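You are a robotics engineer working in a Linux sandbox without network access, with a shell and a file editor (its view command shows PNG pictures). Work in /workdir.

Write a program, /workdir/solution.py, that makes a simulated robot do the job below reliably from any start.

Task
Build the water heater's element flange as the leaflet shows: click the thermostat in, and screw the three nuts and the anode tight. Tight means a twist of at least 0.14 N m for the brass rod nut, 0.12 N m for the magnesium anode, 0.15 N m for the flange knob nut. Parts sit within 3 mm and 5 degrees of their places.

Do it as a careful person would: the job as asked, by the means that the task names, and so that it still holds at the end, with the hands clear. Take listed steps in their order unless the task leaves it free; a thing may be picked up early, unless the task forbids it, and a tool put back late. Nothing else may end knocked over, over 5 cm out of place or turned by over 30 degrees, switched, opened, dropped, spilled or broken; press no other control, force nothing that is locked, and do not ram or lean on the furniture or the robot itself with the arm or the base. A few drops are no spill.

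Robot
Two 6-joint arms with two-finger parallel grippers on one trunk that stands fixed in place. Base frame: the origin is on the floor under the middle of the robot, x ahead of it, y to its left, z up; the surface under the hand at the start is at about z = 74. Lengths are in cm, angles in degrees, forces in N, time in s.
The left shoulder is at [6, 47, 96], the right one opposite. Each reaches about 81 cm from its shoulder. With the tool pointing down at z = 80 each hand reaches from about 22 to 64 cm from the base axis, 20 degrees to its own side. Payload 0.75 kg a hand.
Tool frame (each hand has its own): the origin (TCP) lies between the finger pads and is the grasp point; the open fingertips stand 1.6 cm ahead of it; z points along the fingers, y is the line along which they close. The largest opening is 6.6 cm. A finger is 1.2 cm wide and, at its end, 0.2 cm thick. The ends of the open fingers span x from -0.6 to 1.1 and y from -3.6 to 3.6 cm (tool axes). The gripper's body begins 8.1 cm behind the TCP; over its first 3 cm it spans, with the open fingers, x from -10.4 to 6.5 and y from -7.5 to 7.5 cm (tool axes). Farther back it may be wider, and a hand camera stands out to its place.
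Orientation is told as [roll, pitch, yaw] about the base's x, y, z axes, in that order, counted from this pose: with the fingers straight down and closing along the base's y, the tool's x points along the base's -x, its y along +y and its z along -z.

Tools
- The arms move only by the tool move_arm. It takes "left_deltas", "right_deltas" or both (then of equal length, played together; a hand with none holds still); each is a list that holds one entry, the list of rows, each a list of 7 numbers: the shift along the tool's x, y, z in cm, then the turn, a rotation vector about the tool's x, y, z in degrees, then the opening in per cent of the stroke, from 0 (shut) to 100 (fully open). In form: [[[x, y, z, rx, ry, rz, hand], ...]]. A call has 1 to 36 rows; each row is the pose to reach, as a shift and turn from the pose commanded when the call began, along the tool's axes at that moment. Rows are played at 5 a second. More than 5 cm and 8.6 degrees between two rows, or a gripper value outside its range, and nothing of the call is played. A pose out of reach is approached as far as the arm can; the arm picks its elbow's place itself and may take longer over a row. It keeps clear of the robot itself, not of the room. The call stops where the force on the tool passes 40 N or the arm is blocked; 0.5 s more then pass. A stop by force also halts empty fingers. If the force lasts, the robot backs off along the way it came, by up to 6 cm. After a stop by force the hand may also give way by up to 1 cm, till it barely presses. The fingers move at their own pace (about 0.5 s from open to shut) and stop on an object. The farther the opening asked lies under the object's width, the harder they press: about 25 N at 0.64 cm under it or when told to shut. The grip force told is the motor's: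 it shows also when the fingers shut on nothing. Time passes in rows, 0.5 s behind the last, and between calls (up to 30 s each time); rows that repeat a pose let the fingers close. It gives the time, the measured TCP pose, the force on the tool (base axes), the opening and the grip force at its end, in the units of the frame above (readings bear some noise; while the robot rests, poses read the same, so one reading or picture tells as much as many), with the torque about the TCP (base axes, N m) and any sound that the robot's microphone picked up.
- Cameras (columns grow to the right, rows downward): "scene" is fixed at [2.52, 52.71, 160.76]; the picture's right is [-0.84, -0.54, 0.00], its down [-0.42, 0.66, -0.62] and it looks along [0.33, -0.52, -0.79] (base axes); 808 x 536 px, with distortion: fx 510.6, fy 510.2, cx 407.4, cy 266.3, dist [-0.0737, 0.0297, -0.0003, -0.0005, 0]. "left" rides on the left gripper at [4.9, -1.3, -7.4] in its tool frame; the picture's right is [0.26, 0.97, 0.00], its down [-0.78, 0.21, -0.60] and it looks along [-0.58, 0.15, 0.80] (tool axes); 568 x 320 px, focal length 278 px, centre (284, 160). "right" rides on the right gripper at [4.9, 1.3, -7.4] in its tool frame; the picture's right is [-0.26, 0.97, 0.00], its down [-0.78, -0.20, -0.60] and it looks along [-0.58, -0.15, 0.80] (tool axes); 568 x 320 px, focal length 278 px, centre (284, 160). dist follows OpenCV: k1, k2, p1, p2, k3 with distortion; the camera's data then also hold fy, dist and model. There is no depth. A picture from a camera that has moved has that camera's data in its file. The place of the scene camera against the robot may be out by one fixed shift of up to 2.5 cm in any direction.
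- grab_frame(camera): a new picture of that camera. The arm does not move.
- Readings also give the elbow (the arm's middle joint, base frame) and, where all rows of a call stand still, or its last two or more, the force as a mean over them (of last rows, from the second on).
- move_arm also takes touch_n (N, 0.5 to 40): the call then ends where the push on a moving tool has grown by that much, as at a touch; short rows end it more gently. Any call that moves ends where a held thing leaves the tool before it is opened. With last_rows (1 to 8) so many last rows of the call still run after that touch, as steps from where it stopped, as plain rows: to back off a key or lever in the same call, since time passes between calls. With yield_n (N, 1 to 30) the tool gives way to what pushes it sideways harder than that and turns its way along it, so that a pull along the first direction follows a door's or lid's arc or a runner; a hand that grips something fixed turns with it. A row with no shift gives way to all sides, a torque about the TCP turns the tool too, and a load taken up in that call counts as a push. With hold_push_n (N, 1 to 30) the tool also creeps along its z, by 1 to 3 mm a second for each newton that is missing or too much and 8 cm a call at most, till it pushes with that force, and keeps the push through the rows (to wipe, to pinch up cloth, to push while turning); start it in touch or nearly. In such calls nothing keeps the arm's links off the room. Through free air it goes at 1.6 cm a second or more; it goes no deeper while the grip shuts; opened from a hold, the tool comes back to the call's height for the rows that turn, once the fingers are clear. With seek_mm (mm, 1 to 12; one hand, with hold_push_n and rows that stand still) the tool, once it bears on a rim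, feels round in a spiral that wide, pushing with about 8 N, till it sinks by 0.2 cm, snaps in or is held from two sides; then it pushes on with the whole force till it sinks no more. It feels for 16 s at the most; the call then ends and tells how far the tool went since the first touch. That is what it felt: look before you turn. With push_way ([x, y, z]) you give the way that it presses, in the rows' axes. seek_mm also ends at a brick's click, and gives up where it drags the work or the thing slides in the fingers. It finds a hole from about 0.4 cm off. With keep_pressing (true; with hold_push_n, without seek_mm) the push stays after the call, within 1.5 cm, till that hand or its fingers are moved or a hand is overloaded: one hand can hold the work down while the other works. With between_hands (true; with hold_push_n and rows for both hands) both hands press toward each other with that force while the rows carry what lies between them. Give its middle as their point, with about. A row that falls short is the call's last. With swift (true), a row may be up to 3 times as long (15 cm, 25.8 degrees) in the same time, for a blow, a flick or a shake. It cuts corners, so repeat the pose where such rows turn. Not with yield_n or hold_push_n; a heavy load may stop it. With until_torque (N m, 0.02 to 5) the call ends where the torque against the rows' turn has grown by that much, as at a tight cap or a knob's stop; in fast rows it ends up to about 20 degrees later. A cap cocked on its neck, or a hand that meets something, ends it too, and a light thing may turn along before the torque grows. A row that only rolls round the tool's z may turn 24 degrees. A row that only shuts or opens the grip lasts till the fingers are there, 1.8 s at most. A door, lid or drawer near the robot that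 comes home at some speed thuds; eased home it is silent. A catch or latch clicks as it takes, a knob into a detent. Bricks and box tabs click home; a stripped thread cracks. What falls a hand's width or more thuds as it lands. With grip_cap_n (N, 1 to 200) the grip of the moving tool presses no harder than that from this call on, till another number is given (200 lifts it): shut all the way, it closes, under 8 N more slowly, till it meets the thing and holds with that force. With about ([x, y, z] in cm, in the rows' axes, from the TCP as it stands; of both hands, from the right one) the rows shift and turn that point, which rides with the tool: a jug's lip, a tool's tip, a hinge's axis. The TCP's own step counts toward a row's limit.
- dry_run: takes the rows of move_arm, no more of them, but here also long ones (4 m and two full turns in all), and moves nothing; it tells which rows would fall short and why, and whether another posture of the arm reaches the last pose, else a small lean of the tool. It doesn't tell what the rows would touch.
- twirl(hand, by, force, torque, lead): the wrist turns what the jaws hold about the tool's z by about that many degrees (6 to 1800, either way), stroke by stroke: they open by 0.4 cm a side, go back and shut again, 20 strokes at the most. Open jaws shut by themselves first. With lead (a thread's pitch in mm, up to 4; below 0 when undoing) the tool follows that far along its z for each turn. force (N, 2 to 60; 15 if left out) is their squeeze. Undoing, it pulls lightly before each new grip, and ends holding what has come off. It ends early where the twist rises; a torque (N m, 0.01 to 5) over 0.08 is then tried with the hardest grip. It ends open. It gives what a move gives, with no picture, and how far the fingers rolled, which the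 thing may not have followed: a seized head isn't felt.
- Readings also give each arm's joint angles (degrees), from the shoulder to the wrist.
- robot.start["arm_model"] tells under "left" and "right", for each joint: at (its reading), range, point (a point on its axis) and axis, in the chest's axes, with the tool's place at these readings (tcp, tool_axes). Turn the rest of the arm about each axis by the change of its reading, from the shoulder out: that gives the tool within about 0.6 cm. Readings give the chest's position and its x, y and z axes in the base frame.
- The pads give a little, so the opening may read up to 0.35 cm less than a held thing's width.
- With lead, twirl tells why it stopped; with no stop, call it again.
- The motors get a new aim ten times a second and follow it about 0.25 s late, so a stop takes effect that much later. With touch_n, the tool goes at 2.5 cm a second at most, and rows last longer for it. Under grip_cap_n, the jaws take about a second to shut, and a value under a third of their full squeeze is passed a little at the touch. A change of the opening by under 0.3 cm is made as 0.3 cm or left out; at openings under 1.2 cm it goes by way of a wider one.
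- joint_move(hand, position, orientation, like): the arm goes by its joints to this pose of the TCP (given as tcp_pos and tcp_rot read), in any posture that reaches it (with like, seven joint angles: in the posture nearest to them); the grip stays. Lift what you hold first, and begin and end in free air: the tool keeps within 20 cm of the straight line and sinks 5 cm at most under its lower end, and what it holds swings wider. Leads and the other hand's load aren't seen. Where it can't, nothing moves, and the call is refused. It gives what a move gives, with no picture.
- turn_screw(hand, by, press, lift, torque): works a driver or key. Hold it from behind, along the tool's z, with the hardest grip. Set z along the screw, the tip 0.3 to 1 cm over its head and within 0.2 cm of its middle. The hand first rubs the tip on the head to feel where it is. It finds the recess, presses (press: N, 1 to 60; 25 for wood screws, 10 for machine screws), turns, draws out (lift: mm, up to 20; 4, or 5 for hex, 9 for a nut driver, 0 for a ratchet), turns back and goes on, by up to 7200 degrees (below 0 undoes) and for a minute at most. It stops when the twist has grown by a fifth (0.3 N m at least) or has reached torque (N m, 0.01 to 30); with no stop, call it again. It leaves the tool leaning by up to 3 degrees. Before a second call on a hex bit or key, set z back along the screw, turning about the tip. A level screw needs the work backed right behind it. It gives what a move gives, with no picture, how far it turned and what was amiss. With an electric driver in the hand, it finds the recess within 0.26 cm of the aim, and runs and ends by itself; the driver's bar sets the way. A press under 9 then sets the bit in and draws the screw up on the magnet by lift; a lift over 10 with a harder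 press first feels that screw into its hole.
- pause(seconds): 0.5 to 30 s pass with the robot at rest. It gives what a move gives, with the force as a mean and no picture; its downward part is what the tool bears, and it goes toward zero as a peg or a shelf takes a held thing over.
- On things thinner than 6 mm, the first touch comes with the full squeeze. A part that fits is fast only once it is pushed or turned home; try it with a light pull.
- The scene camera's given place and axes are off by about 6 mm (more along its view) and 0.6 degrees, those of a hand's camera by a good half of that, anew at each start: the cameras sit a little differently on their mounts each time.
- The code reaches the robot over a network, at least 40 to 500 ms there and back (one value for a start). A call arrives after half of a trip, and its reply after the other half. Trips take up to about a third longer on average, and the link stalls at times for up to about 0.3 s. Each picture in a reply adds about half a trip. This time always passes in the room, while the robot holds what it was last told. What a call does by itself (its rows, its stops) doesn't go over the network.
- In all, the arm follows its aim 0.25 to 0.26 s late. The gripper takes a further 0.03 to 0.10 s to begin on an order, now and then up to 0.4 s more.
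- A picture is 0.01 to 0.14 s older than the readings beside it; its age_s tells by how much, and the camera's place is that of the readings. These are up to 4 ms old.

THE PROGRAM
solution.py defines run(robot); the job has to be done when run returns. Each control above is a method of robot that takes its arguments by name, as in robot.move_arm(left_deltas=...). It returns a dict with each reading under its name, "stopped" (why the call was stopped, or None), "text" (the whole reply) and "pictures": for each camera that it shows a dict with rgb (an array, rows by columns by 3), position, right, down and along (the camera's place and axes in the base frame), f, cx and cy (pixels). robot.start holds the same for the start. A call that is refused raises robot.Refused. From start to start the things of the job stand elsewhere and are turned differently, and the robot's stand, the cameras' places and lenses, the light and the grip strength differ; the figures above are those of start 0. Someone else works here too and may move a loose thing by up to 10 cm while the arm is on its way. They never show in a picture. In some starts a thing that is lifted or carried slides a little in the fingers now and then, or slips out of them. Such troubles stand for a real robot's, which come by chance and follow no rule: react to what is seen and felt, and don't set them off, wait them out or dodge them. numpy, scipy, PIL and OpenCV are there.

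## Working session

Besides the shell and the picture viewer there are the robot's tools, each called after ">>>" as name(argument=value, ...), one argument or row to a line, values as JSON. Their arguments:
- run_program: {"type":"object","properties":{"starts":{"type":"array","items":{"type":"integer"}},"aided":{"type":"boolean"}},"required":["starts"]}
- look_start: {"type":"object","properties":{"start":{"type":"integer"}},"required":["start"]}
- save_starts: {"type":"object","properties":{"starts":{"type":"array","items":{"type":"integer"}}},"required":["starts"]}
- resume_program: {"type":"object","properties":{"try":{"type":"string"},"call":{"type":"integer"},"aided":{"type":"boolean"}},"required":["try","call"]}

Start 0 reads:
t: 0.0
left_tcp_pos: [32.6, 13.54, 99.2]
left_tcp_rot: [0.6, 0.6, -0.2]
left_ft_force: [-0.9, 0.2, -0.1]
left_moment: [-0.01, -0.02, -0.01]
left_opening: 6.59
left_grasp_force: 0.0
left_joint angles: [51.5, 14.7, 0.0, 83.6, 0.1, 82.6, 51.2]
left_elbow: [14.3, 36.5, 123.48]
right_tcp_pos: [31.07, -16.73, 105.6]
right_tcp_rot: [-0.6, 0.6, 0.2]
right_ft_force: [-0.1, 0.6, 0.5]
right_moment: [-0.02, 0.0, -0.01]
right_opening: 6.59
right_grasp_force: 0.0
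right_joint angles: [50.3, 7.1, 0.0, 81.9, 0.1, 91.9, 50.0]
right_elbow: [12.09, -39.59, 125.0]
chest position: [0.0, 0.01, 96.01]
chest axes: [[1.0, 0.0, 0.0], [0.0, 1.0, 0.0], [0.0, 0.0, 1.0]]
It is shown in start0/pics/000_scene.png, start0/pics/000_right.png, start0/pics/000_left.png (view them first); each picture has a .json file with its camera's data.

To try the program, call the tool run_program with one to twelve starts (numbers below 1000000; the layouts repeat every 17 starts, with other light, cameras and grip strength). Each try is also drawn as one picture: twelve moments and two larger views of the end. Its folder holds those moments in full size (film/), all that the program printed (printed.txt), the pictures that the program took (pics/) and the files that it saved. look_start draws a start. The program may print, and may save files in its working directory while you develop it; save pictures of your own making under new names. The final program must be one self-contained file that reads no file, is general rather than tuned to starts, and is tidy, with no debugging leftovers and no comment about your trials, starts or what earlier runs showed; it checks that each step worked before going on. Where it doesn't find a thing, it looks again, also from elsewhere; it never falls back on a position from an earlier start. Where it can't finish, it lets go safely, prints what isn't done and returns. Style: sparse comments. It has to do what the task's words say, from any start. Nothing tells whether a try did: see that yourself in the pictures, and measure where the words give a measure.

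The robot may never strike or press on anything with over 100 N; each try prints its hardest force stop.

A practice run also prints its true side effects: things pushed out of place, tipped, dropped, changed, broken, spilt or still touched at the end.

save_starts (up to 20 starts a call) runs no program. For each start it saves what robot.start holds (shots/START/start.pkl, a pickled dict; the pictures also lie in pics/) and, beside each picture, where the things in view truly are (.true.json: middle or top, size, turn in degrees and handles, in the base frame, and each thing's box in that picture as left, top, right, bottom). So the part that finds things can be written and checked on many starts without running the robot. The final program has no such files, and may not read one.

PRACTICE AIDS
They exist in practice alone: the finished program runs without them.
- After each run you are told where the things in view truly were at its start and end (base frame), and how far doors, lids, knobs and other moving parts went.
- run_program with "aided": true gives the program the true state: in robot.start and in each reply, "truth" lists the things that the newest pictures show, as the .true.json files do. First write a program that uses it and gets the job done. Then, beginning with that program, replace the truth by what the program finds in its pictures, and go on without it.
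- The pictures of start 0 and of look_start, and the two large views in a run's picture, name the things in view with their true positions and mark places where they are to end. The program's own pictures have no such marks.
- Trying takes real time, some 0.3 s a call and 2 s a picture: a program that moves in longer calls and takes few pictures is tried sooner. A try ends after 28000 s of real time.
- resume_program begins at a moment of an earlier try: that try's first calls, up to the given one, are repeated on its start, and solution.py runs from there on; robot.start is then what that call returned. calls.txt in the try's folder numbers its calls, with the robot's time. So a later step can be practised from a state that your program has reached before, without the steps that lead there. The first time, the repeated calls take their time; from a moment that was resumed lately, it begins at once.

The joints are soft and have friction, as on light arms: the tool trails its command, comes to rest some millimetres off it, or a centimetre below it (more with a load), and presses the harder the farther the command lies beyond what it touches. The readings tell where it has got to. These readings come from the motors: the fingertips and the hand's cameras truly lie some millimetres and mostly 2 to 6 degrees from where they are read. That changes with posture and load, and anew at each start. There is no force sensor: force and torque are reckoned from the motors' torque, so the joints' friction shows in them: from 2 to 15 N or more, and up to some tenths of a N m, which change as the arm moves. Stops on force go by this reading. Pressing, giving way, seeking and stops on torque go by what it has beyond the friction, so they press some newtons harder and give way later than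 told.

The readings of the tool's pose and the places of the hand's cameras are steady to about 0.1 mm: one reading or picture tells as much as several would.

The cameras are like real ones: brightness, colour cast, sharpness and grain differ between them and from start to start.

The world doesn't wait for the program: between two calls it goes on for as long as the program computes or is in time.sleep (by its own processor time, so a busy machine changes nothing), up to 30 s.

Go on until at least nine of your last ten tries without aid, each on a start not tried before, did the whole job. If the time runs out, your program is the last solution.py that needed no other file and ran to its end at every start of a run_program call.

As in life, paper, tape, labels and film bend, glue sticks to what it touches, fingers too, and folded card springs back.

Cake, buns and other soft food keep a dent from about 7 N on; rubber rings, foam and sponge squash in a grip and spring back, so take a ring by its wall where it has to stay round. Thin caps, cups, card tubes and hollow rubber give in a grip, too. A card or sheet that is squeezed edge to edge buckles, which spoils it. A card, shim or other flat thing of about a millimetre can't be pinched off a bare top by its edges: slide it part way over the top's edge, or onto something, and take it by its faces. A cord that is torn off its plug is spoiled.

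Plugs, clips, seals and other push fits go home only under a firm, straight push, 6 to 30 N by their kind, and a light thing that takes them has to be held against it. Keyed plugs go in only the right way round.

```bash
cd /workdir; ls -laR . | head -50; cat start0/pics/*.json; nproc; free -g; python3 -c "import cv2, scipy, numpy; print(cv2.__version__, scipy.__version__, numpy.__version__)"; pip list 2>/dev/null
```

```text
.:
total 16
drwxr-xr-x  4 agent agent 4096 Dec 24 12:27 .
drwxr-xr-x 22 root  root  4096 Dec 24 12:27 ..
drwxr-xr-x  2 agent agent 4096 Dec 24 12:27 pics
drwxr-xr-x  3 agent agent 4096 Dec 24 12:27 start0

./pics:
total 8
drwxr-xr-x 2 agent agent 4096 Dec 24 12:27 .
drwxr-xr-x 4 agent agent 4096 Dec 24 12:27 ..

./start0:
total 12
drwxr-xr-x 3 agent agent 4096 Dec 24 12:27 .
drwxr-xr-x 4 agent agent 4096 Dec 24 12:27 ..
drwxr-xr-x 2 agent agent 4096 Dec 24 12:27 pics

./start0/pics:
total 1120
drwxr-xr-x 2 agent agent   4096 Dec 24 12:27 .
drwxr-xr-x 3 agent agent   4096 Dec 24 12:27 ..
-rw-r--r-- 1 agent agent    196 Jan  1  1970 000_left.json
-rw-r--r-- 1 agent agent 255953 Jan  1  1970 000_left.png
-rw-r--r-- 1 agent agent    199 Jan  1  1970 000_right.json
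-rw-r--r-- 1 agent agent 231197 Jan  1  1970 000_right.png
-rw-r--r-- 1 agent agent    274 Jan  1  1970 000_scene.json
-rw-r--r-- 1 agent agent 631733 Jan  1  1970 000_scene.png
{"position": [27.71, 12.11, 106.65], "right": [-0.2538, 0.9672, 0.0124], "down": [0.7828, 0.1978, 0.5899], "along": [0.5681, 0.1595, -0.8074], "f": 277.5, "cx": 284.0, "cy": 160.0, "age_s": 0.089}{"position": [26.25, -15.41, 113.15], "right": [0.2514, 0.9678, -0.0147], "down": [0.7833, -0.1945, 0.5905], "along": [0.5686, -0.1599, -0.8069], "f": 277.5, "cx": 284.0, "cy": 160.0, "age_s": 0.095}{"position": [2.52, 52.71, 160.76], "right": [-0.8436, -0.5369, 0.0], "down": [-0.422, 0.6631, -0.6182], "along": [0.3319, -0.5215, -0.786], "f": 510.6, "cx": 407.4, "cy": 266.3, "fy": 510.2, "dist": [-0.0737, 0.0297, -0.0003, -0.0005, 0], "model": "radial", "age_s": 0.096}2
               total        used        free      shared  buff/cache   available
Mem:               3           0           3           0           0           3
Swap:              0           0           0
4.12.0 1.16.1 2.3.5
```

View /workdir/start0/pics/000_scene.png

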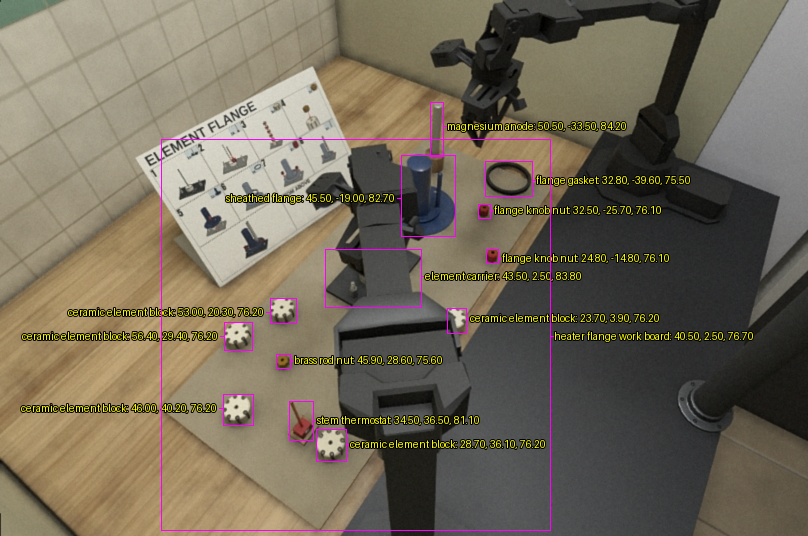

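View /workdir/start0/pics/000_right.png

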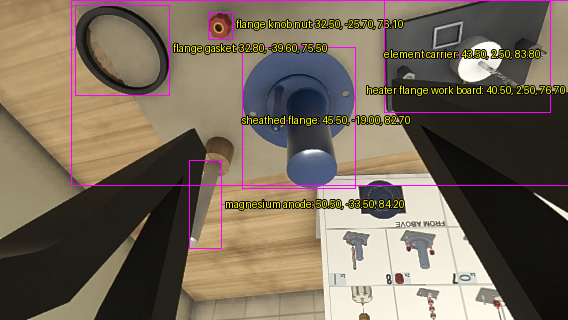

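View /workdir/start0/pics/000_left.png

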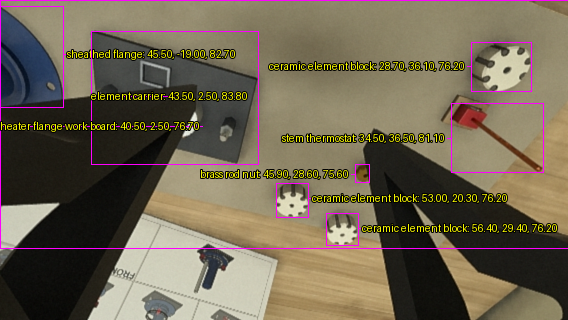

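>>> save_starts(
  starts=[0,1,2,3,4,5,6,7,8,9,10,11,12,13,14,15,16],
)

```text
shots/0: start.pkl, pics/000_scene.true.json, pics/000_right.true.json, pics/000_left.true.json
shots/1: start.pkl, pics/000_scene.true.json, pics/000_right.true.json, pics/000_left.true.json
shots/2: start.pkl, pics/000_scene.true.json, pics/000_right.true.json, pics/000_left.true.json
shots/3: start.pkl, pics/000_scene.true.json, pics/000_right.true.json, pics/000_left.true.json
shots/4: start.pkl, pics/000_scene.true.json, pics/000_right.true.json, pics/000_left.true.json
shots/5: start.pkl, pics/000_scene.true.json, pics/000_right.true.json, pics/000_left.true.json
shots/6: start.pkl, pics/000_scene.true.json, pics/000_right.true.json, pics/000_left.true.json
shots/7: start.pkl, pics/000_scene.true.json, pics/000_right.true.json, pics/000_left.true.json
shots/8: start.pkl, pics/000_scene.true.json, pics/000_right.true.json, pics/000_left.true.json
shots/9: start.pkl, pics/000_scene.true.json, pics/000_right.true.json, pics/000_left.true.json
shots/10: start.pkl, pics/000_scene.true.json, pics/000_right.true.json, pics/000_left.true.json
shots/11: start.pkl, pics/000_scene.true.json, pics/000_right.true.json, pics/000_left.true.json
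shots/12: start.pkl, pics/000_scene.true.json, pics/000_right.true.json, pics/000_left.true.json
shots/13: start.pkl, pics/000_scene.true.json, pics/000_right.true.json, pics/000_left.true.json
shots/14: start.pkl, pics/000_scene.true.json, pics/000_right.true.json, pics/000_left.true.json
shots/15: start.pkl, pics/000_scene.true.json, pics/000_right.true.json, pics/000_left.true.json
shots/16: start.pkl, pics/000_scene.true.json, pics/000_right.true.json, pics/000_left.true.json
```

```bash
cd /workdir; ls -R shots/0; cat shots/0/pics/000_scene.true.json; echo; python3 -c "
import pickle
d=pickle.load(open('shots/0/start.pkl','rb'))
for k,v in d.items():
    if k=='pictures':
        for c,p in v.items(): print(c,{a:(b if a!='rgb' else b.shape) for a,b in p.items()})
    else: print(k,repr(v))
"
```

```text
shots/0:
pics
start.pkl

shots/0/pics:
000_left.json
000_left.png
000_left.true.json
000_right.json
000_right.png
000_right.true.json
000_scene.json
000_scene.png
000_scene.true.json
{"time_s": 0.0, "things": [{"name": "ceramic element block", "centre": [56.4, 29.4, 76.2], "size": [4.6, 4.6, 2.6], "yaw": 129.0, "tilt": 0, "foot_top_z": [74.9, 77.5], "box": [224, 322, 252, 350]}, {"name": "ceramic element block", "centre": [23.7, 3.9, 76.2], "size": [4.6, 4.6, 2.6], "yaw": -37.0, "tilt": 0, "foot_top_z": [74.9, 77.5], "box": [447, 308, 466, 333]}, {"name": "ceramic element block", "centre": [28.7, 36.1, 76.2], "size": [4.6, 4.6, 2.6], "yaw": -136.0, "tilt": 0, "foot_top_z": [74.9, 77.5], "box": [316, 429, 346, 461]}, {"name": "ceramic element block", "centre": [53.0, 20.3, 76.2], "size": [4.6, 4.6, 2.6], "yaw": 147.0, "tilt": 0, "foot_top_z": [74.9, 77.5], "box": [270, 298, 296, 323]}, {"name": "ceramic element block", "centre": [46.0, 40.2, 76.2], "size": [4.6, 4.6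, 2.6], "yaw": 49.0, "tilt": 0, "foot_top_z": [74.9, 77.5], "box": [223, 394, 253, 425]}, {"name": "sheathed flange", "centre": [45.5, -19.0, 82.7], "size": [16.3, 16.3, 15.6], "yaw": -90.0, "tilt": 0, "foot_top_z": [74.9, 90.4], "box": [401, 155, 455, 236]}, {"name": "flange gasket", "centre": [32.8, -39.6, 75.5], "size": [11.2, 11.2, 1.2], "yaw": -108.0, "tilt": 0, "foot_top_z": [74.9, 76.1], "box": [485, 161, 532, 196]}, {"name": "stem thermostat", "centre": [34.5, 36.5, 81.1], "size": [2.6, 2.0, 12.5], "yaw": -90.0, "tilt": 0, "foot_top_z": [74.9, 87.4], "box": [289, 401, 313, 440]}, {"name": "brass rod nut", "centre": [45.9, 28.6, 75.6], "size": [2.5, 2.5, 1.4], "yaw": 14.0, "tilt": 0, "foot_top_z": [74.9, 76.3], "box": [276, 354, 290, 368]}, {"name": "flange knob nut", "centre": [24.8, -14.8, 76.1], "size": [2.6, 2.6, 2.4], "yaw": 125.0, "tilt": 0, "foot_top_z": [74.9, 77.3], "box": [486, 249, 498, 263]}, {"name": "flange knob nut", "centre": [32.5, -25.7, 76.1], "size": [2.6, 2.6, 2.4], "yaw": -97.0, "tilt": 0, "foot_top_z": [74.9, 77.3], "box": [478, 204, 490, 218]}, {"name": "magnesium anode", "centre": [50.5, -33.5, 84.2], "size": [2.1, 2.1, 18.5], "yaw": -90.0, "tilt": 0, "foot_top_z": [74.9, 93.4], "box": [430, 102, 443, 156]}, {"name": "element carrier", "centre": [43.5, 2.5, 83.8], "size": [18.0, 12.0, 17.9], "yaw": -90.0, "tilt": 0, "foot_top_z": [74.9, 92.7], "box": [325, 249, 421, 307]}, {"name": "heater flange work board", "centre": [40.5, 2.5, 76.7], "size": [90.0, 36.0, 5.4], "yaw": -90.0, "tilt": 0, "foot_top_z": [74.0, 79.4], "box": [161, 139, 550, 530]}]}
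stopped None
text 't: 0.0\nleft_tcp_pos: [32.6, 13.54, 99.2]\nleft_tcp_rot: [0.6, 0.6, -0.2]\nleft_ft_force: [-0.9, 0.2, -0.1]\nleft_moment: [-0.01, -0.02, -0.01]\nleft_opening: 6.59\nleft_grasp_force: 0.0\nleft_joint angles: [51.5, 14.7, 0.0, 83.6, 0.1, 82.6, 51.2]\nleft_elbow: [14.3, 36.5, 123.48]\nright_tcp_pos: [31.07, -16.73, 105.6]\nright_tcp_rot: [-0.6, 0.6, 0.2]\nright_ft_force: [-0.1, 0.6, 0.5]\nright_moment: [-0.02, 0.0, -0.01]\nright_opening: 6.59\nright_grasp_force: 0.0\nright_joint angles: [50.3, 7.1, 0.0, 81.9, 0.1, 91.9, 50.0]\nright_elbow: [12.09, -39.59, 125.0]\nchest position: [0.0, 0.01, 96.01]\nchest axes: [[1.0, 0.0, 0.0], [0.0, 1.0, 0.0], [0.0, 0.0, 1.0]]'
t 0.0
left_tcp_pos [32.6, 13.54, 99.2]
left_tcp_rot [0.6, 0.6, -0.2]
left_ft_force [-0.9, 0.2, -0.1]
left_moment [-0.01, -0.02, -0.01]
left_opening 6.59
left_grasp_force 0.0
left_joint angles [51.5, 14.7, 0.0, 83.6, 0.1, 82.6, 51.2]
left_elbow [14.3, 36.5, 123.48]
right_tcp_pos [31.07, -16.73, 105.6]
right_tcp_rot [-0.6, 0.6, 0.2]
right_ft_force [-0.1, 0.6, 0.5]
right_moment [-0.02, 0.0, -0.01]
right_opening 6.59
right_grasp_force 0.0
right_joint angles [50.3, 7.1, 0.0, 81.9, 0.1, 91.9, 50.0]
right_elbow [12.09, -39.59, 125.0]
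chest position [0.0, 0.01, 96.01]
chest axes [[1.0, 0.0, 0.0], [0.0, 1.0, 0.0], [0.0, 0.0, 1.0]]
scene {'position': array([  2.52,  52.71, 160.76]), 'right': array([-0.8436, -0.5369,  0.    ]), 'down': array([-0.422 ,  0.6631, -0.6182]), 'along': array([ 0.3319, -0.5215, -0.786 ]), 'f': 510.6, 'cx': 407.4, 'cy': 266.3, 'fy': 510.2, 'dist': array([-0.0737,  0.0297, -0.0003, -0.0005,  0.    ]), 'model': 'radial', 'age_s': 0.096, 'rgb': (536, 808, 3)}
right {'position': array([ 26.25, -15.41, 113.15]), 'right': array([ 0.2514,  0.9678, -0.0147]), 'down': array([ 0.7833, -0.1945,  0.5905]), 'along': array([ 0.5686, -0.1599, -0.8069]), 'f': 277.5, 'cx': 284.0, 'cy': 160.0, 'age_s': 0.095, 'rgb': (320, 568, 3)}
left {'position': array([ 27.71,  12.11, 106.65]), 'right': array([-0.2538,  0.9672,  0.0124]), 'down': array([0.7828, 0.1978, 0.5899]), 'along': array([ 0.5681,  0.1595, -0.8074]), 'f': 277.5, 'cx': 284.0, 'cy': 160.0, 'age_s': 0.089, 'rgb': (320, 568, 3)}
arm_model {'left': {'at': [51.47, 14.71, 0.0, 83.55, 0.13, 82.65, 51.25], 'range': [[-175.0, 175.0], [-104.0, 70.0], [0.0, 0.0], [2.0, 178.0], [-175.0, 175.0], [-105.0, 126.0], [-175.0, 175.0]], 'point': [[6.0, 47.0, -4.81], [6.0, 47.0, 0.0], [6.0, 47.0, 0.0], [14.33, 36.54, 27.51], [26.66, 21.05, 24.63], [32.83, 13.31, 23.19], [32.7, 13.43, 12.72]], 'axis': [[0.0, 0.0, -1.0], [0.7823, 0.6229, 0.0], [0.0, 0.0, 0.0], [0.7823, 0.6229, 0.0], [-0.6165, 0.7742, 0.1437], [0.7821, 0.6232, -0.0023], [0.0117, -0.0109, 0.9999]], 'slides': [False, False, False, False, False, False, False], 'tcp': [32.6, 13.53, 3.22], 'tool_axes': [[-0.9999, 0.0027, 0.0109], [0.0028, 0.9999, 0.0109], [-0.0109, 0.0109, -0.9999]]}, 'right': {'at': [50.3, 7.1, 0.0, 81.87, 0.09, 91.95, 50.04], 'range': [[-175.0, 175.0], [-104.0, 70.0], [0.0, 0.0], [2.0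, 178.0], [-175.0, 175.0], [-105.0, 126.0], [-175.0, 175.0]], 'point': [[6.0, -47.0, -4.8], [6.0, -47.0, 0.0], [6.0, -47.0, 0.0], [12.14, -39.6, 29.03], [24.92, -24.21, 29.39], [31.3, -16.52, 29.57], [31.18, -16.64, 19.1]], 'axis': [[0.0, 0.0, 1.0], [-0.7695, 0.6387, 0.0], [0.0, 0.0, 0.0], [-0.7695, 0.6387, 0.0], [0.6386, 0.7693, 0.018], [-0.7695, 0.6387, 0.0016], [-0.0115, -0.0113, -0.9999]], 'slides': [False, False, False, False, False, False, False], 'tcp': [31.08, -16.75, 9.6], 'tool_axes': [[-0.9999, -0.0038, 0.0108], [-0.0039, 0.9999, -0.0113], [-0.0107, -0.0113, -0.9999]]}}
```

View /workdir/shots/0/pics/000_scene.png

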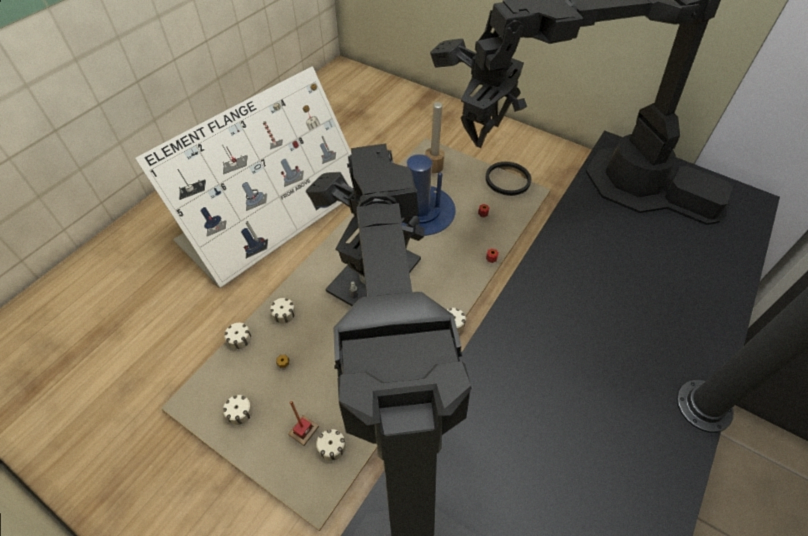

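```bash
cd /workdir; mkdir -p tmp; python3 -c "
import pickle,cv2,numpy as np,json
ims=[]
for s in range(17):
    d=pickle.load(open(f'shots/{s}/start.pkl','rb'))
    ims.append(d['scene']['rgb'][:,:,::-1])
    print(s,d['scene']['position'],d['scene']['along'],d['scene']['f'],d['left_tcp_pos'],d['right_tcp_pos'],d['chest position'], d['left']['f'],d['right']['f'], d['scene']['rgb'].shape)
for k in range(4):
    g=ims[1+4*k:5+4*k]
    cv2.imwrite(f'tmp/m{k}.png',np.vstack([np.hstack(g[:2]),np.hstack(g[2:])]))
for s in range(17):
    th={}
    print('--',s)
    seen=[]
    for c in ['scene','left','right']:
        for t in json.load(open(f'shots/{s}/pics/000_{c}.true.json'))['things']:
            key=(t['name'],tuple(t['centre']))
            if key in seen: continue
            seen.append(key)
            th.setdefault(t['name'],[]).append((t['centre'][0],t['centre'][1],t['yaw']))
            if 'board' in t['name']: print(t['foot_top_z'],t['size'])
    for k in sorted(th): print('  ',k,th[k])
"
```

```text
Traceback (most recent call last):
  File "<string>", line 6, in <module>
    ims.append(d['scene']['rgb'][:,:,::-1])
               ~^^^^^^^^^
KeyError: 'scene'
```

View /workdir/tmp/m0.png

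```text
The path /workdir/tmp/m0.png does not exist. Please provide a valid path.
```

View /workdir/tmp/m1.png

```text
The path /workdir/tmp/m1.png does not exist. Please provide a valid path.
```

```bash
cd /workdir; mkdir -p tmp; python3 -c "
import pickle,cv2,numpy as np,json
ims=[]
for s in range(17):
    d=pickle.load(open(f'shots/{s}/start.pkl','rb')); P=d['pictures']
    ims.append(P['scene']['rgb'][:,:,::-1])
    print(s,P['scene']['position'],P['scene']['along'],P['scene']['f'],d['left_tcp_pos'],d['right_tcp_pos'],d['chest position'], P['left']['f'],P['right']['f'])
for k in range(4):
    g=ims[1+4*k:5+4*k]
    cv2.imwrite(f'tmp/m{k}.png',np.vstack([np.hstack(g[:2]),np.hstack(g[2:])]))
for s in range(17):
    th={}
    seen=[]
    for c in ['scene','left','right']:
        for t in json.load(open(f'shots/{s}/pics/000_{c}.true.json'))['things']:
            key=(t['name'],tuple(t['centre']))
            if key in seen: continue
            seen.append(key)
            th.setdefault(t['name'],[]).append((t['centre'][0],t['centre'][1],int(t['yaw'])))
            if 'board' in t['name']: print('--',s,t['foot_top_z'],t['size'])
    print('; '.join(k.split()[-1]+' '+' '.join('%.0f,%.0f,%d'%v for v in th[k]) for k in sorted(th)))
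"
```

```text
0 [  2.52  52.71 160.76] [ 0.3319 -0.5215 -0.786 ] 510.6 [32.6, 13.54, 99.2] [31.07, -16.73, 105.6] [0.0, 0.01, 96.01] 277.5 277.5
1 [-11.08  -1.02 147.83] [ 0.638  -0.0671 -0.7671] 430.3 [44.54, 32.2, 99.48] [28.43, -4.86, 104.5] [-0.0, -0.02, 95.99] 277.5 277.5
2 [-33.93 -51.91 137.78] [ 0.6883  0.5215 -0.5042] 602.7 [38.15, 29.9, 107.95] [34.93, -4.07, 96.27] [-0.0, 0.01, 96.0] 277.5 277.5
3 [-1.0960e+01 -2.0000e-02  1.4792e+02] [ 0.6481 -0.0012 -0.7615] 415.2 [27.94, 7.21, 107.79] [32.19, -14.47, 100.5] [0.02, -0.01, 96.0] 277.5 277.5
4 [ 29.33   8.8  183.17] [ 0.1596 -0.1379 -0.9775] 577.6 [34.24, 8.1, 100.07] [30.49, -17.82, 108.26] [-0.01, 0.0, 96.0] 277.5 277.5
5 [ -5.36 -45.09 157.94] [ 0.4477  0.4594 -0.7671] 510.9 [36.02, 21.15, 106.02] [33.99, -9.41, 101.03] [-0.02, 0.01, 96.0] 277.5 277.5
6 [ 18.13  -1.65 181.53] [ 0.1229 -0.0104 -0.9924] 519.9 [37.28, 18.73, 98.88] [27.97, -7.23, 107.58] [-0.0, -0.0, 96.01] 277.5 277.5
7 [ 23.64  46.41 164.59] [ 0.141  -0.5008 -0.854 ] 503.6 [28.14, 6.13, 105.52] [33.12, -25.41, 104.41] [-0.01, 0.01, 95.99] 277.5 277.5
8 [-20.89 -51.28 192.05] [ 0.4265  0.3657 -0.8273] 664.8 [37.96, 17.32, 98.47] [27.42, -8.9, 106.95] [-0.02, -0.01, 96.01] 277.5 277.5
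9 [ -0.82  26.13 210.62] [ 0.2368 -0.2302 -0.9439] 664.8 [30.63, 17.67, 106.21] [27.9, -7.32, 106.52] [0.02, 0.01, 96.01] 277.5 277.5
10 [ 18.14   8.84 181.19] [ 0.1196 -0.0596 -0.991 ] 449.2 [26.39, 11.96, 106.83] [40.1, -11.17, 96.28] [0.0, -0.01, 95.98] 277.5 277.5
11 [ 42.34  54.88 164.75] [ 0.0233 -0.5225 -0.8523] 483.4 [31.47, 16.03, 103.45] [33.37, -11.23, 98.47] [0.01, -0.02, 96.01] 277.5 277.5
12 [ 25.11   8.59 186.49] [ 0.0893 -0.1214 -0.9886] 510.4 [33.87, 9.73, 100.16] [37.51, -32.4, 102.01] [0.0, -0.01, 96.0] 277.5 277.5
13 [ 13.11 -11.89 181.44] [ 0.2059  0.0429 -0.9776] 548.7 [37.05, 19.22, 102.07] [27.44, -8.87, 105.98] [-0.0, 0.01, 96.0] 277.5 277.5
14 [ 24.04  10.91 178.7 ] [ 0.0816 -0.1376 -0.9871] 442.8 [39.22, 13.79, 96.29] [27.42, -9.03, 107.07] [-0.01, -0.01, 96.0] 277.5 277.5
15 [-1.7000e-01  3.0960e+01  2.0903e+02] [ 0.2837 -0.2527 -0.925 ] 664.8 [32.39, 13.99, 102.66] [39.7, -19.27, 99.41] [0.01, -0.01, 96.0] 277.5 277.5
16 [ 22.37  18.58 182.21] [ 0.1684 -0.2439 -0.9551] 507.2 [34.88, 4.65, 96.26] [35.59, -21.83, 104.33] [-0.0, -0.02, 95.99] 277.5 277.5
-- 0 [74.0, 79.4] [90.0, 36.0, 5.4]
nut 46,29,14; block 56,29,129 24,4,-37 29,36,-136 53,20,147 46,40,49; carrier 44,2,-90; gasket 33,-40,-108; nut 25,-15,125 32,-26,-97; board 40,2,-90; anode 50,-34,-90; flange 46,-19,-90; thermostat 34,36,-90
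-- 1 [74.0, 79.4] [90.0, 36.0, 5.4]
nut 61,3,-76; block 59,32,56 27,4,-36 46,41,-153 57,21,71 48,30,47; carrier 48,2,-90; leaflet 79,9,-96; gasket 31,-23,142; nut 28,16,110 32,-40,64; board 46,2,-90; anode 56,-34,-90; flange 50,-19,-90; thermostat 40,36,-90
-- 2 [74.0, 79.4] [90.0, 36.0, 5.4]
nut 55,36,38; block 36,42,99 31,-0,159 38,19,-114 34,28,-105 28,37,58; carrier 44,2,-90; leaflet 74,11,-99; gasket 38,-43,-11; nut 24,10,-147 24,-29,-145; board 40,2,-90; anode 50,-34,-90; flange 46,-18,103; thermostat 34,36,-90
-- 3 [74.0, 79.4] [90.0, 36.0, 5.4]
nut 40,7,-176; block 36,16,178 42,27,12 64,31,-74 37,36,-39 31,24,-9; carrier 54,2,-90; gasket 55,-44,134; nut 65,-32,-68 44,0,-177; board 50,2,-90; anode 60,-34,-90; flange 56,-19,-90; thermostat 44,36,-90
-- 4 [74.0, 79.4] [90.0, 36.0, 5.4]
nut 60,16,130; block 37,-8,-3 57,33,131 33,29,-8 57,24,65 48,40,6; carrier 54,-2,-90; gasket 46,-43,41; nut 38,-22,132 41,-1,99; board 50,-2,-90; anode 60,-38,-90; flange 49,-23,1; thermostat 44,32,-90
-- 5 [74.0, 79.4] [90.0, 36.0, 5.4]
nut 35,45,58; block 52,35,19 46,42,0 61,4,-123 39,28,-170 30,10,-119; carrier 48,2,-90; gasket 40,-38,-105; nut 35,3,153 30,-5,-99; board 46,2,-90; anode 56,-34,-90; flange 50,-19,-90; thermostat 40,36,-90
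-- 6 [74.0, 79.4] [90.0, 36.0, 5.4]
nut 39,32,173; block 24,22,90 26,40,65 33,8,-170 49,34,88 40,38,73; carrier 44,2,-90; leaflet 71,-2,-92; gasket 40,-37,143; nut 19,-3,-92 29,-5,131; board 40,2,-90; anode 50,-34,-90; flange 46,-19,-90; thermostat 34,36,-90
-- 7 [74.0, 79.4] [90.0, 36.0, 5.4]
nut 60,24,-16; block 29,4,101 32,28,137 37,10,45 48,31,-179 56,31,75; carrier 48,2,-90; gasket 46,-42,172; nut 32,-34,-52 59,-7,-53; board 46,2,-90; anode 56,-34,-90; flange 50,-19,-90; thermostat 40,36,-90
-- 8 [74.0, 79.4] [90.0, 36.0, 5.4]
nut 37,4,-93; block 44,37,131 32,-10,155 29,34,128 38,11,-81 51,32,21; carrier 48,-2,-90; leaflet 76,4,-94; gasket 33,-38,43; nut 47,14,-114 67,-27,-97; board 46,-2,-90; anode 56,-38,-90; flange 50,-24,-90; thermostat 40,32,-90
-- 9 [74.0, 79.4] [90.0, 36.0, 5.4]
nut 52,37,13; block 45,32,76 38,42,166 57,8,-73 33,22,37 30,-0,159; carrier 44,2,-90; gasket 27,-33,-175; nut 55,-0,-28 27,13,113; board 40,2,-90; anode 50,-34,-90; flange 44,-21,80; thermostat 34,36,-90
-- 10 [74.0, 79.4] [90.0, 36.0, 5.4]
nut 50,22,-169; block 50,38,35 39,0,92 62,-1,84 28,34,-31 33,42,-108; carrier 48,2,-90; gasket 31,-22,-68; nut 32,-32,78 32,1,-99; board 46,2,-90; anode 56,-34,-90; flange 52,-18,164; thermostat 40,36,-90
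-- 11 [74.0, 79.4] [90.0, 36.0, 5.4]
nut 31,24,97; block 56,20,42 66,12,10 37,39,-18 57,39,-47 38,9,25; carrier 54,2,-90; gasket 38,-28,79; nut 34,-8,-167 56,-42,-123; board 50,2,-90; anode 60,-34,-90; flange 58,-20,-78; thermostat 44,36,-90
-- 12 [74.0, 79.4] [90.0, 36.0, 5.4]
nut 33,36,18; block 38,26,10 47,23,-109 44,45,148 31,1,89 57,28,149; carrier 48,2,-90; gasket 32,-29,-174; nut 36,-41,-87 55,-42,125; board 46,2,-90; anode 56,-34,-90; flange 50,-19,-90; thermostat 40,36,-90
-- 13 [74.0, 79.4] [90.0, 36.0, 5.4]
nut 38,40,82; block 24,2,-117 38,27,-18 32,5,-14 47,22,-106 23,26,-34; carrier 44,2,-90; gasket 38,-42,158; nut 36,18,-121 49,-38,-68; board 40,2,-90; anode 50,-34,-90; flange 49,-19,8; thermostat 34,36,-90
-- 14 [74.0, 79.4] [90.0, 36.0, 5.4]
nut 30,5,157; block 38,28,-87 46,25,58 26,26,132 37,6,78 48,36,22; carrier 48,2,-90; leaflet 80,7,-94; gasket 38,-38,6; nut 37,-1,-96 25,-26,104; board 46,2,-90; anode 56,-34,-90; flange 42,-19,-3; thermostat 40,36,-90
-- 15 [74.0, 79.4] [90.0, 36.0, 5.4]
nut 40,0,-4; block 32,13,-147 61,-2,123 55,37,138 62,20,81 49,27,82; carrier 48,2,-90; leaflet 79,-6,-96; gasket 38,-38,148; nut 32,1,-95 28,-24,157; board 46,2,-90; anode 56,-34,-90; flange 50,-19,-90; thermostat 40,36,-90
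-- 16 [74.0, 79.4] [90.0, 36.0, 5.4]
nut 41,14,102; block 63,27,30 30,2,136 61,6,-98 26,10,-154 55,32,23; carrier 48,-2,-90; gasket 37,-48,-14; nut 31,-34,34 35,-17,-55; board 46,-2,-90; anode 56,-38,-90; flange 53,-26,-13; thermostat 40,32,-90
```

View /workdir/tmp/m0.png

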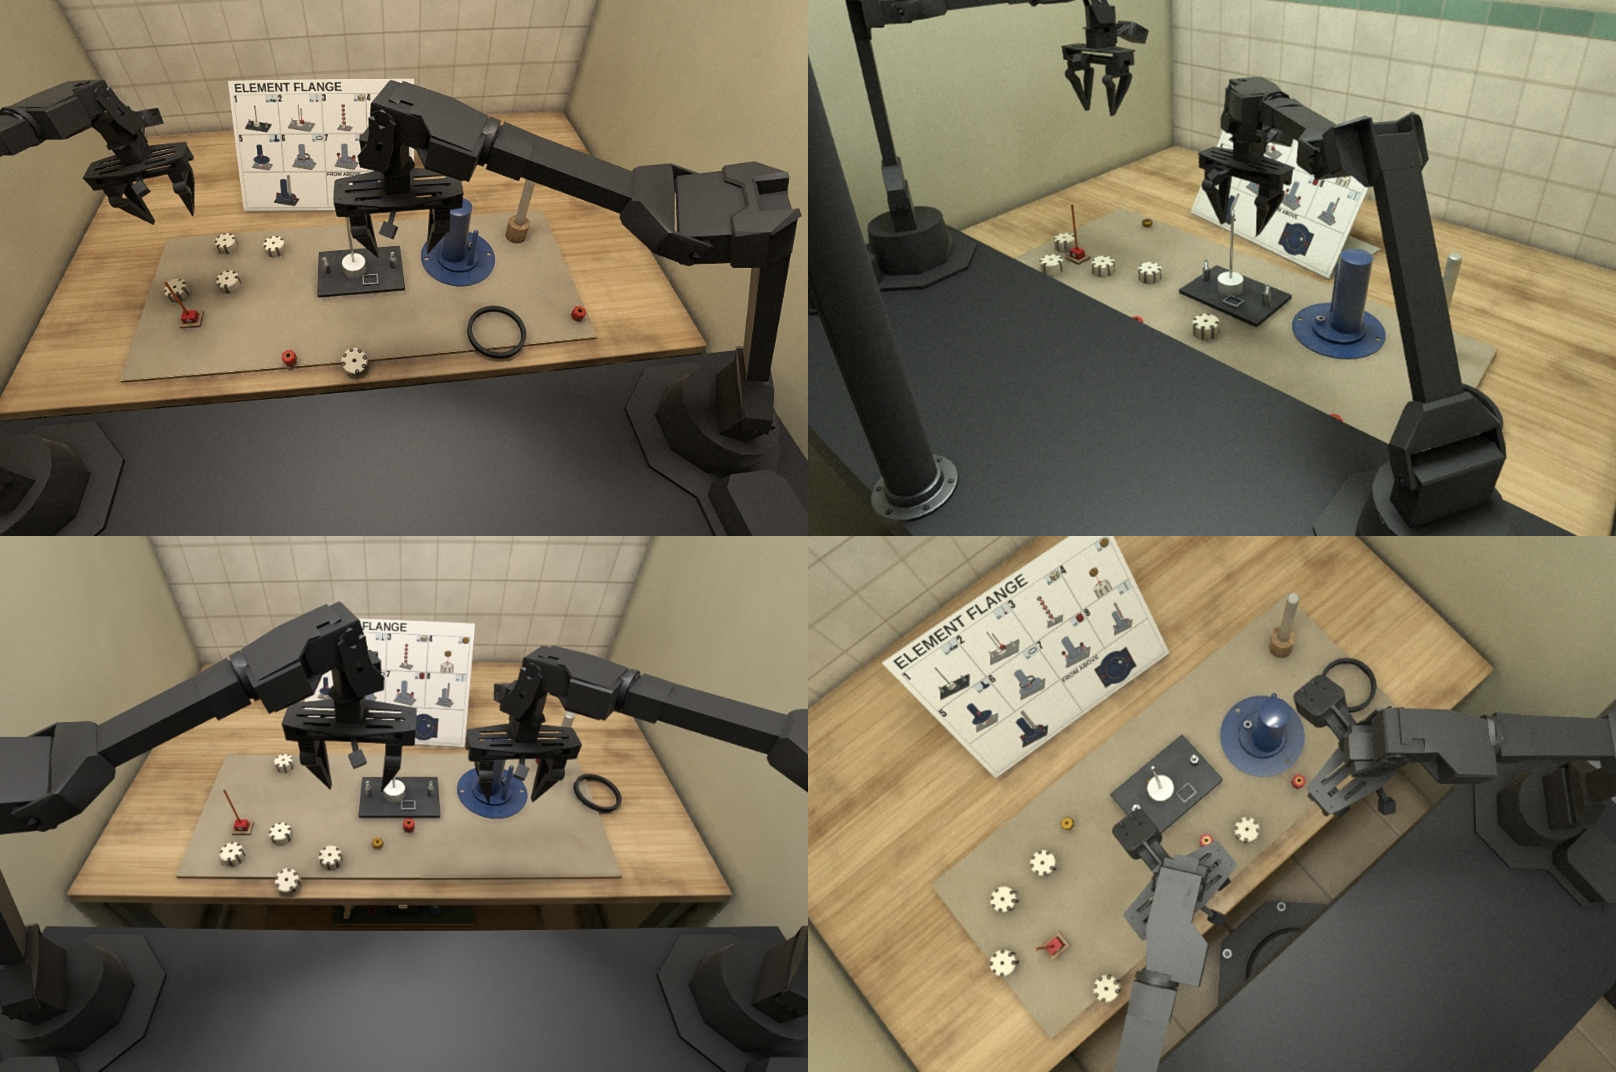

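```bash
cd /workdir; grep -o '{"name": "[a-z ]*leaflet[^}]*}' shots/*/pics/*.true.json | head -8; 
cat > lib0.py <<'EOF'
import numpy as np, cv2, pickle
from scipy.spatial.transform import Rotation as Rot
R0=np.diag([-1.,1.,-1.])
def rpy(r,p,y): return Rot.from_euler('xyz',[r,p,y],degrees=True).as_matrix()@R0
class Arm:
    def __init__(s,robot,side):
        s.robot=robot; s.side=side; s.take(robot.start); s.p=s.mp.copy(); s.R=s.mR.copy(); s.g=min(100,robot.start[side+'_opening']/6.59*100)
    def take(s,r):
        s.r=r; s.mp=np.array(r[s.side+'_tcp_pos'],float); s.mR=rpy(*r[s.side+'_tcp_rot'])
    def go(s,p=None,R=None,g=None,step=3.,astep=7.,extra=0,**kw):
        p=s.p if p is None else np.array(p,float); R=s.R if R is None else R; g=s.g if g is None else g
        d=s.R.T@(p-s.p); w=Rot.from_matrix(s.R.T@R).as_rotvec(degrees=True)
        n=int(max(1,np.ceil(np.linalg.norm(d)/step),np.ceil(np.linalg.norm(w)/astep)))
        if n+extra>36:
            s.go(s.p+(p-s.p)/2,s.R@Rot.from_rotvec(w/2,degrees=True).as_matrix(),g,step,astep,**kw)
            return s.go(p,R,g,step,astep,extra,**kw)
        rows=[[*map(float,d*min(1,i/n)),*map(float,w*min(1,i/n)),float(g)] for i in range(1,n+1+extra)]
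        r=s.robot.move_arm(**{s.side+'_deltas':[rows]},**kw); s.p=p; s.R=R; s.g=g; s.take(r)
        return r
    def show(s,tag=''):
        r=s.r; k=s.side
        print(tag,'t',r['t'],'cmd',s.p.round(2),'meas',s.mp,r[k+'_tcp_rot'],'F',r[k+'_ft_force'],'M',r[k+'_moment'],'op',r[k+'_opening'],r[k+'_grasp_force'],r['stopped'],list(r.get('pictures',{})))
def snap(robot,cam,name):
    r=robot.grab_frame(camera=cam); pickle.dump(r,open(name+'.pkl','wb'))
    cv2.imwrite(name+'.png',r['pictures'][cam]['rgb'][:,:,::-1]); return r
EOF
cat > exp1.py <<'EOF'
def run(robot):
    L=Arm(robot,'left'); Rr=Arm(robot,'right')
    Rr.go([32,-30,106]); Rr.show()
    print(Rr.r['text'])
    k=0
    for (x,z,pit) in [(62,101,-30),(58,92,-30)]:
        for y in ([12,3,-6,-15] if k==0 else [-15,-6,3,12]):
            if z<96 and y==-15: L.go([x,y+4,101],rpy(0,pit,0))
            L.go([x,y,z] if not (z<96 and y==-15) else [x,y+4,z],rpy(0,pit,0),g=0); L.show()
            r=snap(robot,'left',f'leaf{k}'); k+=1
    print(r['text'])
    print(r.keys())
    print(r['truth'])
EOF
cat lib0.py exp1.py > solution.py
```

```text
shots/1/pics/000_left.true.json:{"name": "element flange leaflet", "centre": [78.7, 8.8, 87.3], "size": [42.0, 19.3, 26.5], "yaw": -96.0, "tilt": 0, "foot_top_z": [74.0, 100.5], "box": [0, 102, 238, 320]}
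shots/1/pics/000_right.true.json:{"name": "element flange leaflet", "centre": [78.7, 8.8, 87.3], "size": [42.0, 19.3, 26.5], "yaw": -96.0, "tilt": 0, "foot_top_z": [74.0, 100.5], "box": [315, 205, 568, 320]}
shots/1/pics/000_scene.true.json:{"name": "element flange leaflet", "centre": [78.7, 8.8, 87.3], "size": [42.0, 19.3, 26.5], "yaw": -96.0, "tilt": 0, "foot_top_z": [74.0, 100.5], "box": [226, 79, 414, 212]}
shots/14/pics/000_left.true.json:{"name": "element flange leaflet", "centre": [79.5, 7.4, 87.3], "size": [42.0, 19.3, 26.5], "yaw": -94.0, "tilt": 0, "foot_top_z": [74.0, 100.5], "box": [0, 216, 315, 320]}
shots/14/pics/000_right.true.json:{"name": "element flange leaflet", "centre": [79.5, 7.4, 87.3], "size": [42.0, 19.3, 26.5], "yaw": -94.0, "tilt": 0, "foot_top_z": [74.0, 100.5], "box": [304, 197, 521, 320]}
shots/14/pics/000_scene.true.json:{"name": "element flange leaflet", "centre": [79.5, 7.4, 87.3], "size": [42.0, 19.3, 26.5], "yaw": -94.0, "tilt": 0, "foot_top_z": [74.0, 100.5], "box": [59, 61, 295, 297]}
shots/15/pics/000_left.true.json:{"name": "element flange leaflet", "centre": [78.6, -5.8, 87.3], "size": [42.0, 19.3, 26.5], "yaw": -96.0, "tilt": 0, "foot_top_z": [74.0, 100.5], "box": [0, 190, 248, 320]}
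shots/15/pics/000_right.true.json:{"name": "element flange leaflet", "centre": [78.6, -5.8, 87.3], "size": [42.0, 19.3, 26.5], "yaw": -96.0, "tilt": 0, "foot_top_z": [74.0, 100.5], "box": [306, 182, 568, 320]}
```

```bash
cd /workdir; cat > exp1.py <<'EOF'
def run(robot):
    L=Arm(robot,'left'); Rr=Arm(robot,'right')
    Rr.go([32,-30,106]); Rr.show()
    print(Rr.r['text'])
    k=0
    L.go([50,30,104])
    for (x,z,pit,ys) in [(70,97,-30,[23,13,3,-7]),(66,90,-25,[-5,3,13,23])]:
        for y in ys:
            L.go([x,y,z],rpy(0,pit,-10),g=100); L.show()
            r=snap(robot,'left',f'leaf{k}'); k+=1
    print(r['text'])
    print(r.keys())
    print(r['truth'])
EOF
cat lib0.py exp1.py > solution.py
```

```text
(no output)
```

>>> run_program(
  starts=[1],
  aided=true,
)

```text
start 1: the program ran to its end; ended at 17 s after 18 calls; force stops 0; side effects: none; picture: runs/002_start1/film.png
truly, at the start (base frame, cm): ceramic element block middle [58.8, 32.4, 76.2], turned 56.0 degrees; ceramic element block middle [26.9, 4.3, 76.0], turned -36.0 degrees; ceramic element block middle [46.4, 40.6, 76.2], turned -153.0 degrees; ceramic element block middle [56.7, 21.3, 76.2], turned 71.0 degrees; ceramic element block middle [47.6, 30.1, 76.2], turned 47.0 degrees; sheathed flange middle [50.5, -19.0, 82.7], turned -90.0 degrees; flange gasket middle [30.6, -22.9, 75.5], turned 142.0 degrees; stem thermostat middle [39.5, 36.5, 81.1], turned -90.0 degrees; brass rod nut middle [61.0, 3.4, 75.6], turned -76.0 degrees; flange knob nut middle [28.5, 16.1, 76.1], turned 110.0 degrees; flange knob nut middle [32.3, -39.8, 76.1], turned 64.0 degrees; magnesium anode middle [55.5, -33.5, 84.2], turned -90.0 degrees; heater flange work board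 middle [45.5, 2.5, 76.7], turned -90.0 degrees; element carrier middle [48.5, 2.5, 83.8], turned -90.0 degrees; element flange leaflet middle [78.7, 8.8, 87.3], turned -96.0 degrees
truly, at the end (base frame, cm): ceramic element block middle [58.8, 32.4, 76.2], turned 56.0 degrees; ceramic element block middle [26.9, 4.3, 76.0], turned -36.0 degrees; ceramic element block middle [46.4, 40.6, 76.2], turned -153.0 degrees; ceramic element block middle [56.7, 21.3, 76.2], turned 71.0 degrees; ceramic element block middle [47.6, 30.1, 76.2], turned 47.0 degrees; sheathed flange middle [50.5, -19.0, 82.7], turned -90.0 degrees; flange gasket middle [30.6, -22.9, 75.5], turned 142.0 degrees; stem thermostat middle [39.5, 36.5, 81.1], turned -90.0 degrees; brass rod nut middle [61.0, 3.4, 75.6], turned -76.0 degrees; flange knob nut middle [28.5, 16.1, 76.1], turned 110.0 degrees; flange knob nut middle [32.3, -39.8, 76.1], turned 64.0 degrees; magnesium anode middle [55.5, -33.5, 84.2], turned -90.0 degrees
3.43 97.76] [-0.5, -25.9, -8.6] F [-4.8, 1.9, -0.9] M [-0.06, -0.09, 0.02] op 6.59 0.0 None []
 t 9.9 cmd [70. -7. 97.] meas [67.29 23.18 97.62] [-0.4, -25.7, -8.6] F [-1.8, 0.6, 1.3] M [-0.03, 0.07, 0.0] op 6.59 0.0 None []
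 t 11.7 cmd [66. -5. 90.] meas [62.79 24.86 90.43] [0.1, -21.0, -9.2] F [6.6, -3.3, -0.8] M [0.01, -0.02, -0.03] op 6.59 0.1 None []
 t 13.4 cmd [66.  3. 90.] meas [62.51 33.17 90.15] [-0.4, -20.0, -8.3] F [8.3, -2.5, -0.9] M [0.03, 0.11, 0.03] op 6.59 0.0 None []
 t 15.2 cmd [66. 13. 90.] meas [62.39 43.07 90.09] [-0.8, -20.1, -8.2] F [8.7, -0.9, -1.2] M [0.01, 0.15, 0.05] op 6.59 0.0 None []
 t 17.1 cmd [66. 23. 90.] meas [61.87 53.04 90.58] [-1.2, -20.5, -8.0] F [-3.9, -0.7, -1.8] M [0.04, -0.08, 0.0] op 6.59 0.1 None []
taken
dict_keys(['stopped', 'text', 'taken', 'truth', 'pictures'])
[{'name': 'ceramic element block', 'centre': [58.8, 32.4, 76.2], 'size': [4.6, 4.6, 2.6], 'yaw': 56.0, 'tilt': 0, 'foot_top_z': [74.9, 77.5]}, {'name': 'ceramic element block', 'centre': [26.9, 4.3, 76.0], 'size': [4.6, 4.6, 2.6], 'yaw': -36.0, 'tilt': 24, 'foot_top_z': [73.6, 78.5]}, {'name': 'ceramic element block', 'centre': [46.4, 40.6, 76.2], 'size': [4.6, 4.6, 2.6], 'yaw': -153.0, 'tilt': 0, 'foot_top_z': [74.9, 77.5]}, {'name': 'ceramic element block', 'centre': [56.7, 21.3, 76.2], 'size': [4.6, 4.6, 2.6], 'yaw': 71.0, 'tilt': 0, 'foot_top_z': [74.9, 77.5]}, {'name': 'ceramic element block', 'centre': [47.6, 30.1, 76.2], 'size': [4.6, 4.6, 2.6], 'yaw': 47.0, 'tilt': 0, 'foot_top_z': [74.9, 77.5]}, {'name': 'sheathed flange', 'centre': [50.5, -19.0, 82.7], 'size': [16.3, 16.3, 15.6], 'yaw': -90.0, 'tilt': 0, 'foot_top_z': [74.9, 90.4]}, {'name': 'flange gasket', 'centre': [30.6, -22.9, 75.5], 'size': [11.2, 11.2, 1.2], 'yaw': 142.0, 'tilt': 0, 'foot_top_z': [74.9, 76.1]}, {'name': 'stem thermostat', 'centre': [39.5, 36.5, 81.1], 'size': [2.6, 2.0, 12.5], 'yaw': -90.0, 'tilt': 0, 'foot_top_z': [74.9, 87.4]}, {'name': 'brass rod nut', 'centre': [61.0, 3.4, 75.6], 'size': [2.5, 2.5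, 1.4], 'yaw': -76.0, 'tilt': 0, 'foot_top_z': [74.9, 76.3]}, {'name': 'flange knob nut', 'centre': [28.5, 16.1, 76.1], 'size': [2.6, 2.6, 2.4], 'yaw': 110.0, 'tilt': 0, 'foot_top_z': [74.9, 77.3]}, {'name': 'flange knob nut', 'centre': [32.3, -39.8, 76.1], 'size': [2.6, 2.6, 2.4], 'yaw': 64.0, 'tilt': 0, 'foot_top_z': [74.9, 77.3]}, {'name': 'magnesium anode', 'centre': [55.5, -33.5, 84.2], 'size': [2.1, 2.1, 18.5], 'yaw': -90.0, 'tilt': 0, 'foot_top_z': [74.9, 93.4]}]
```

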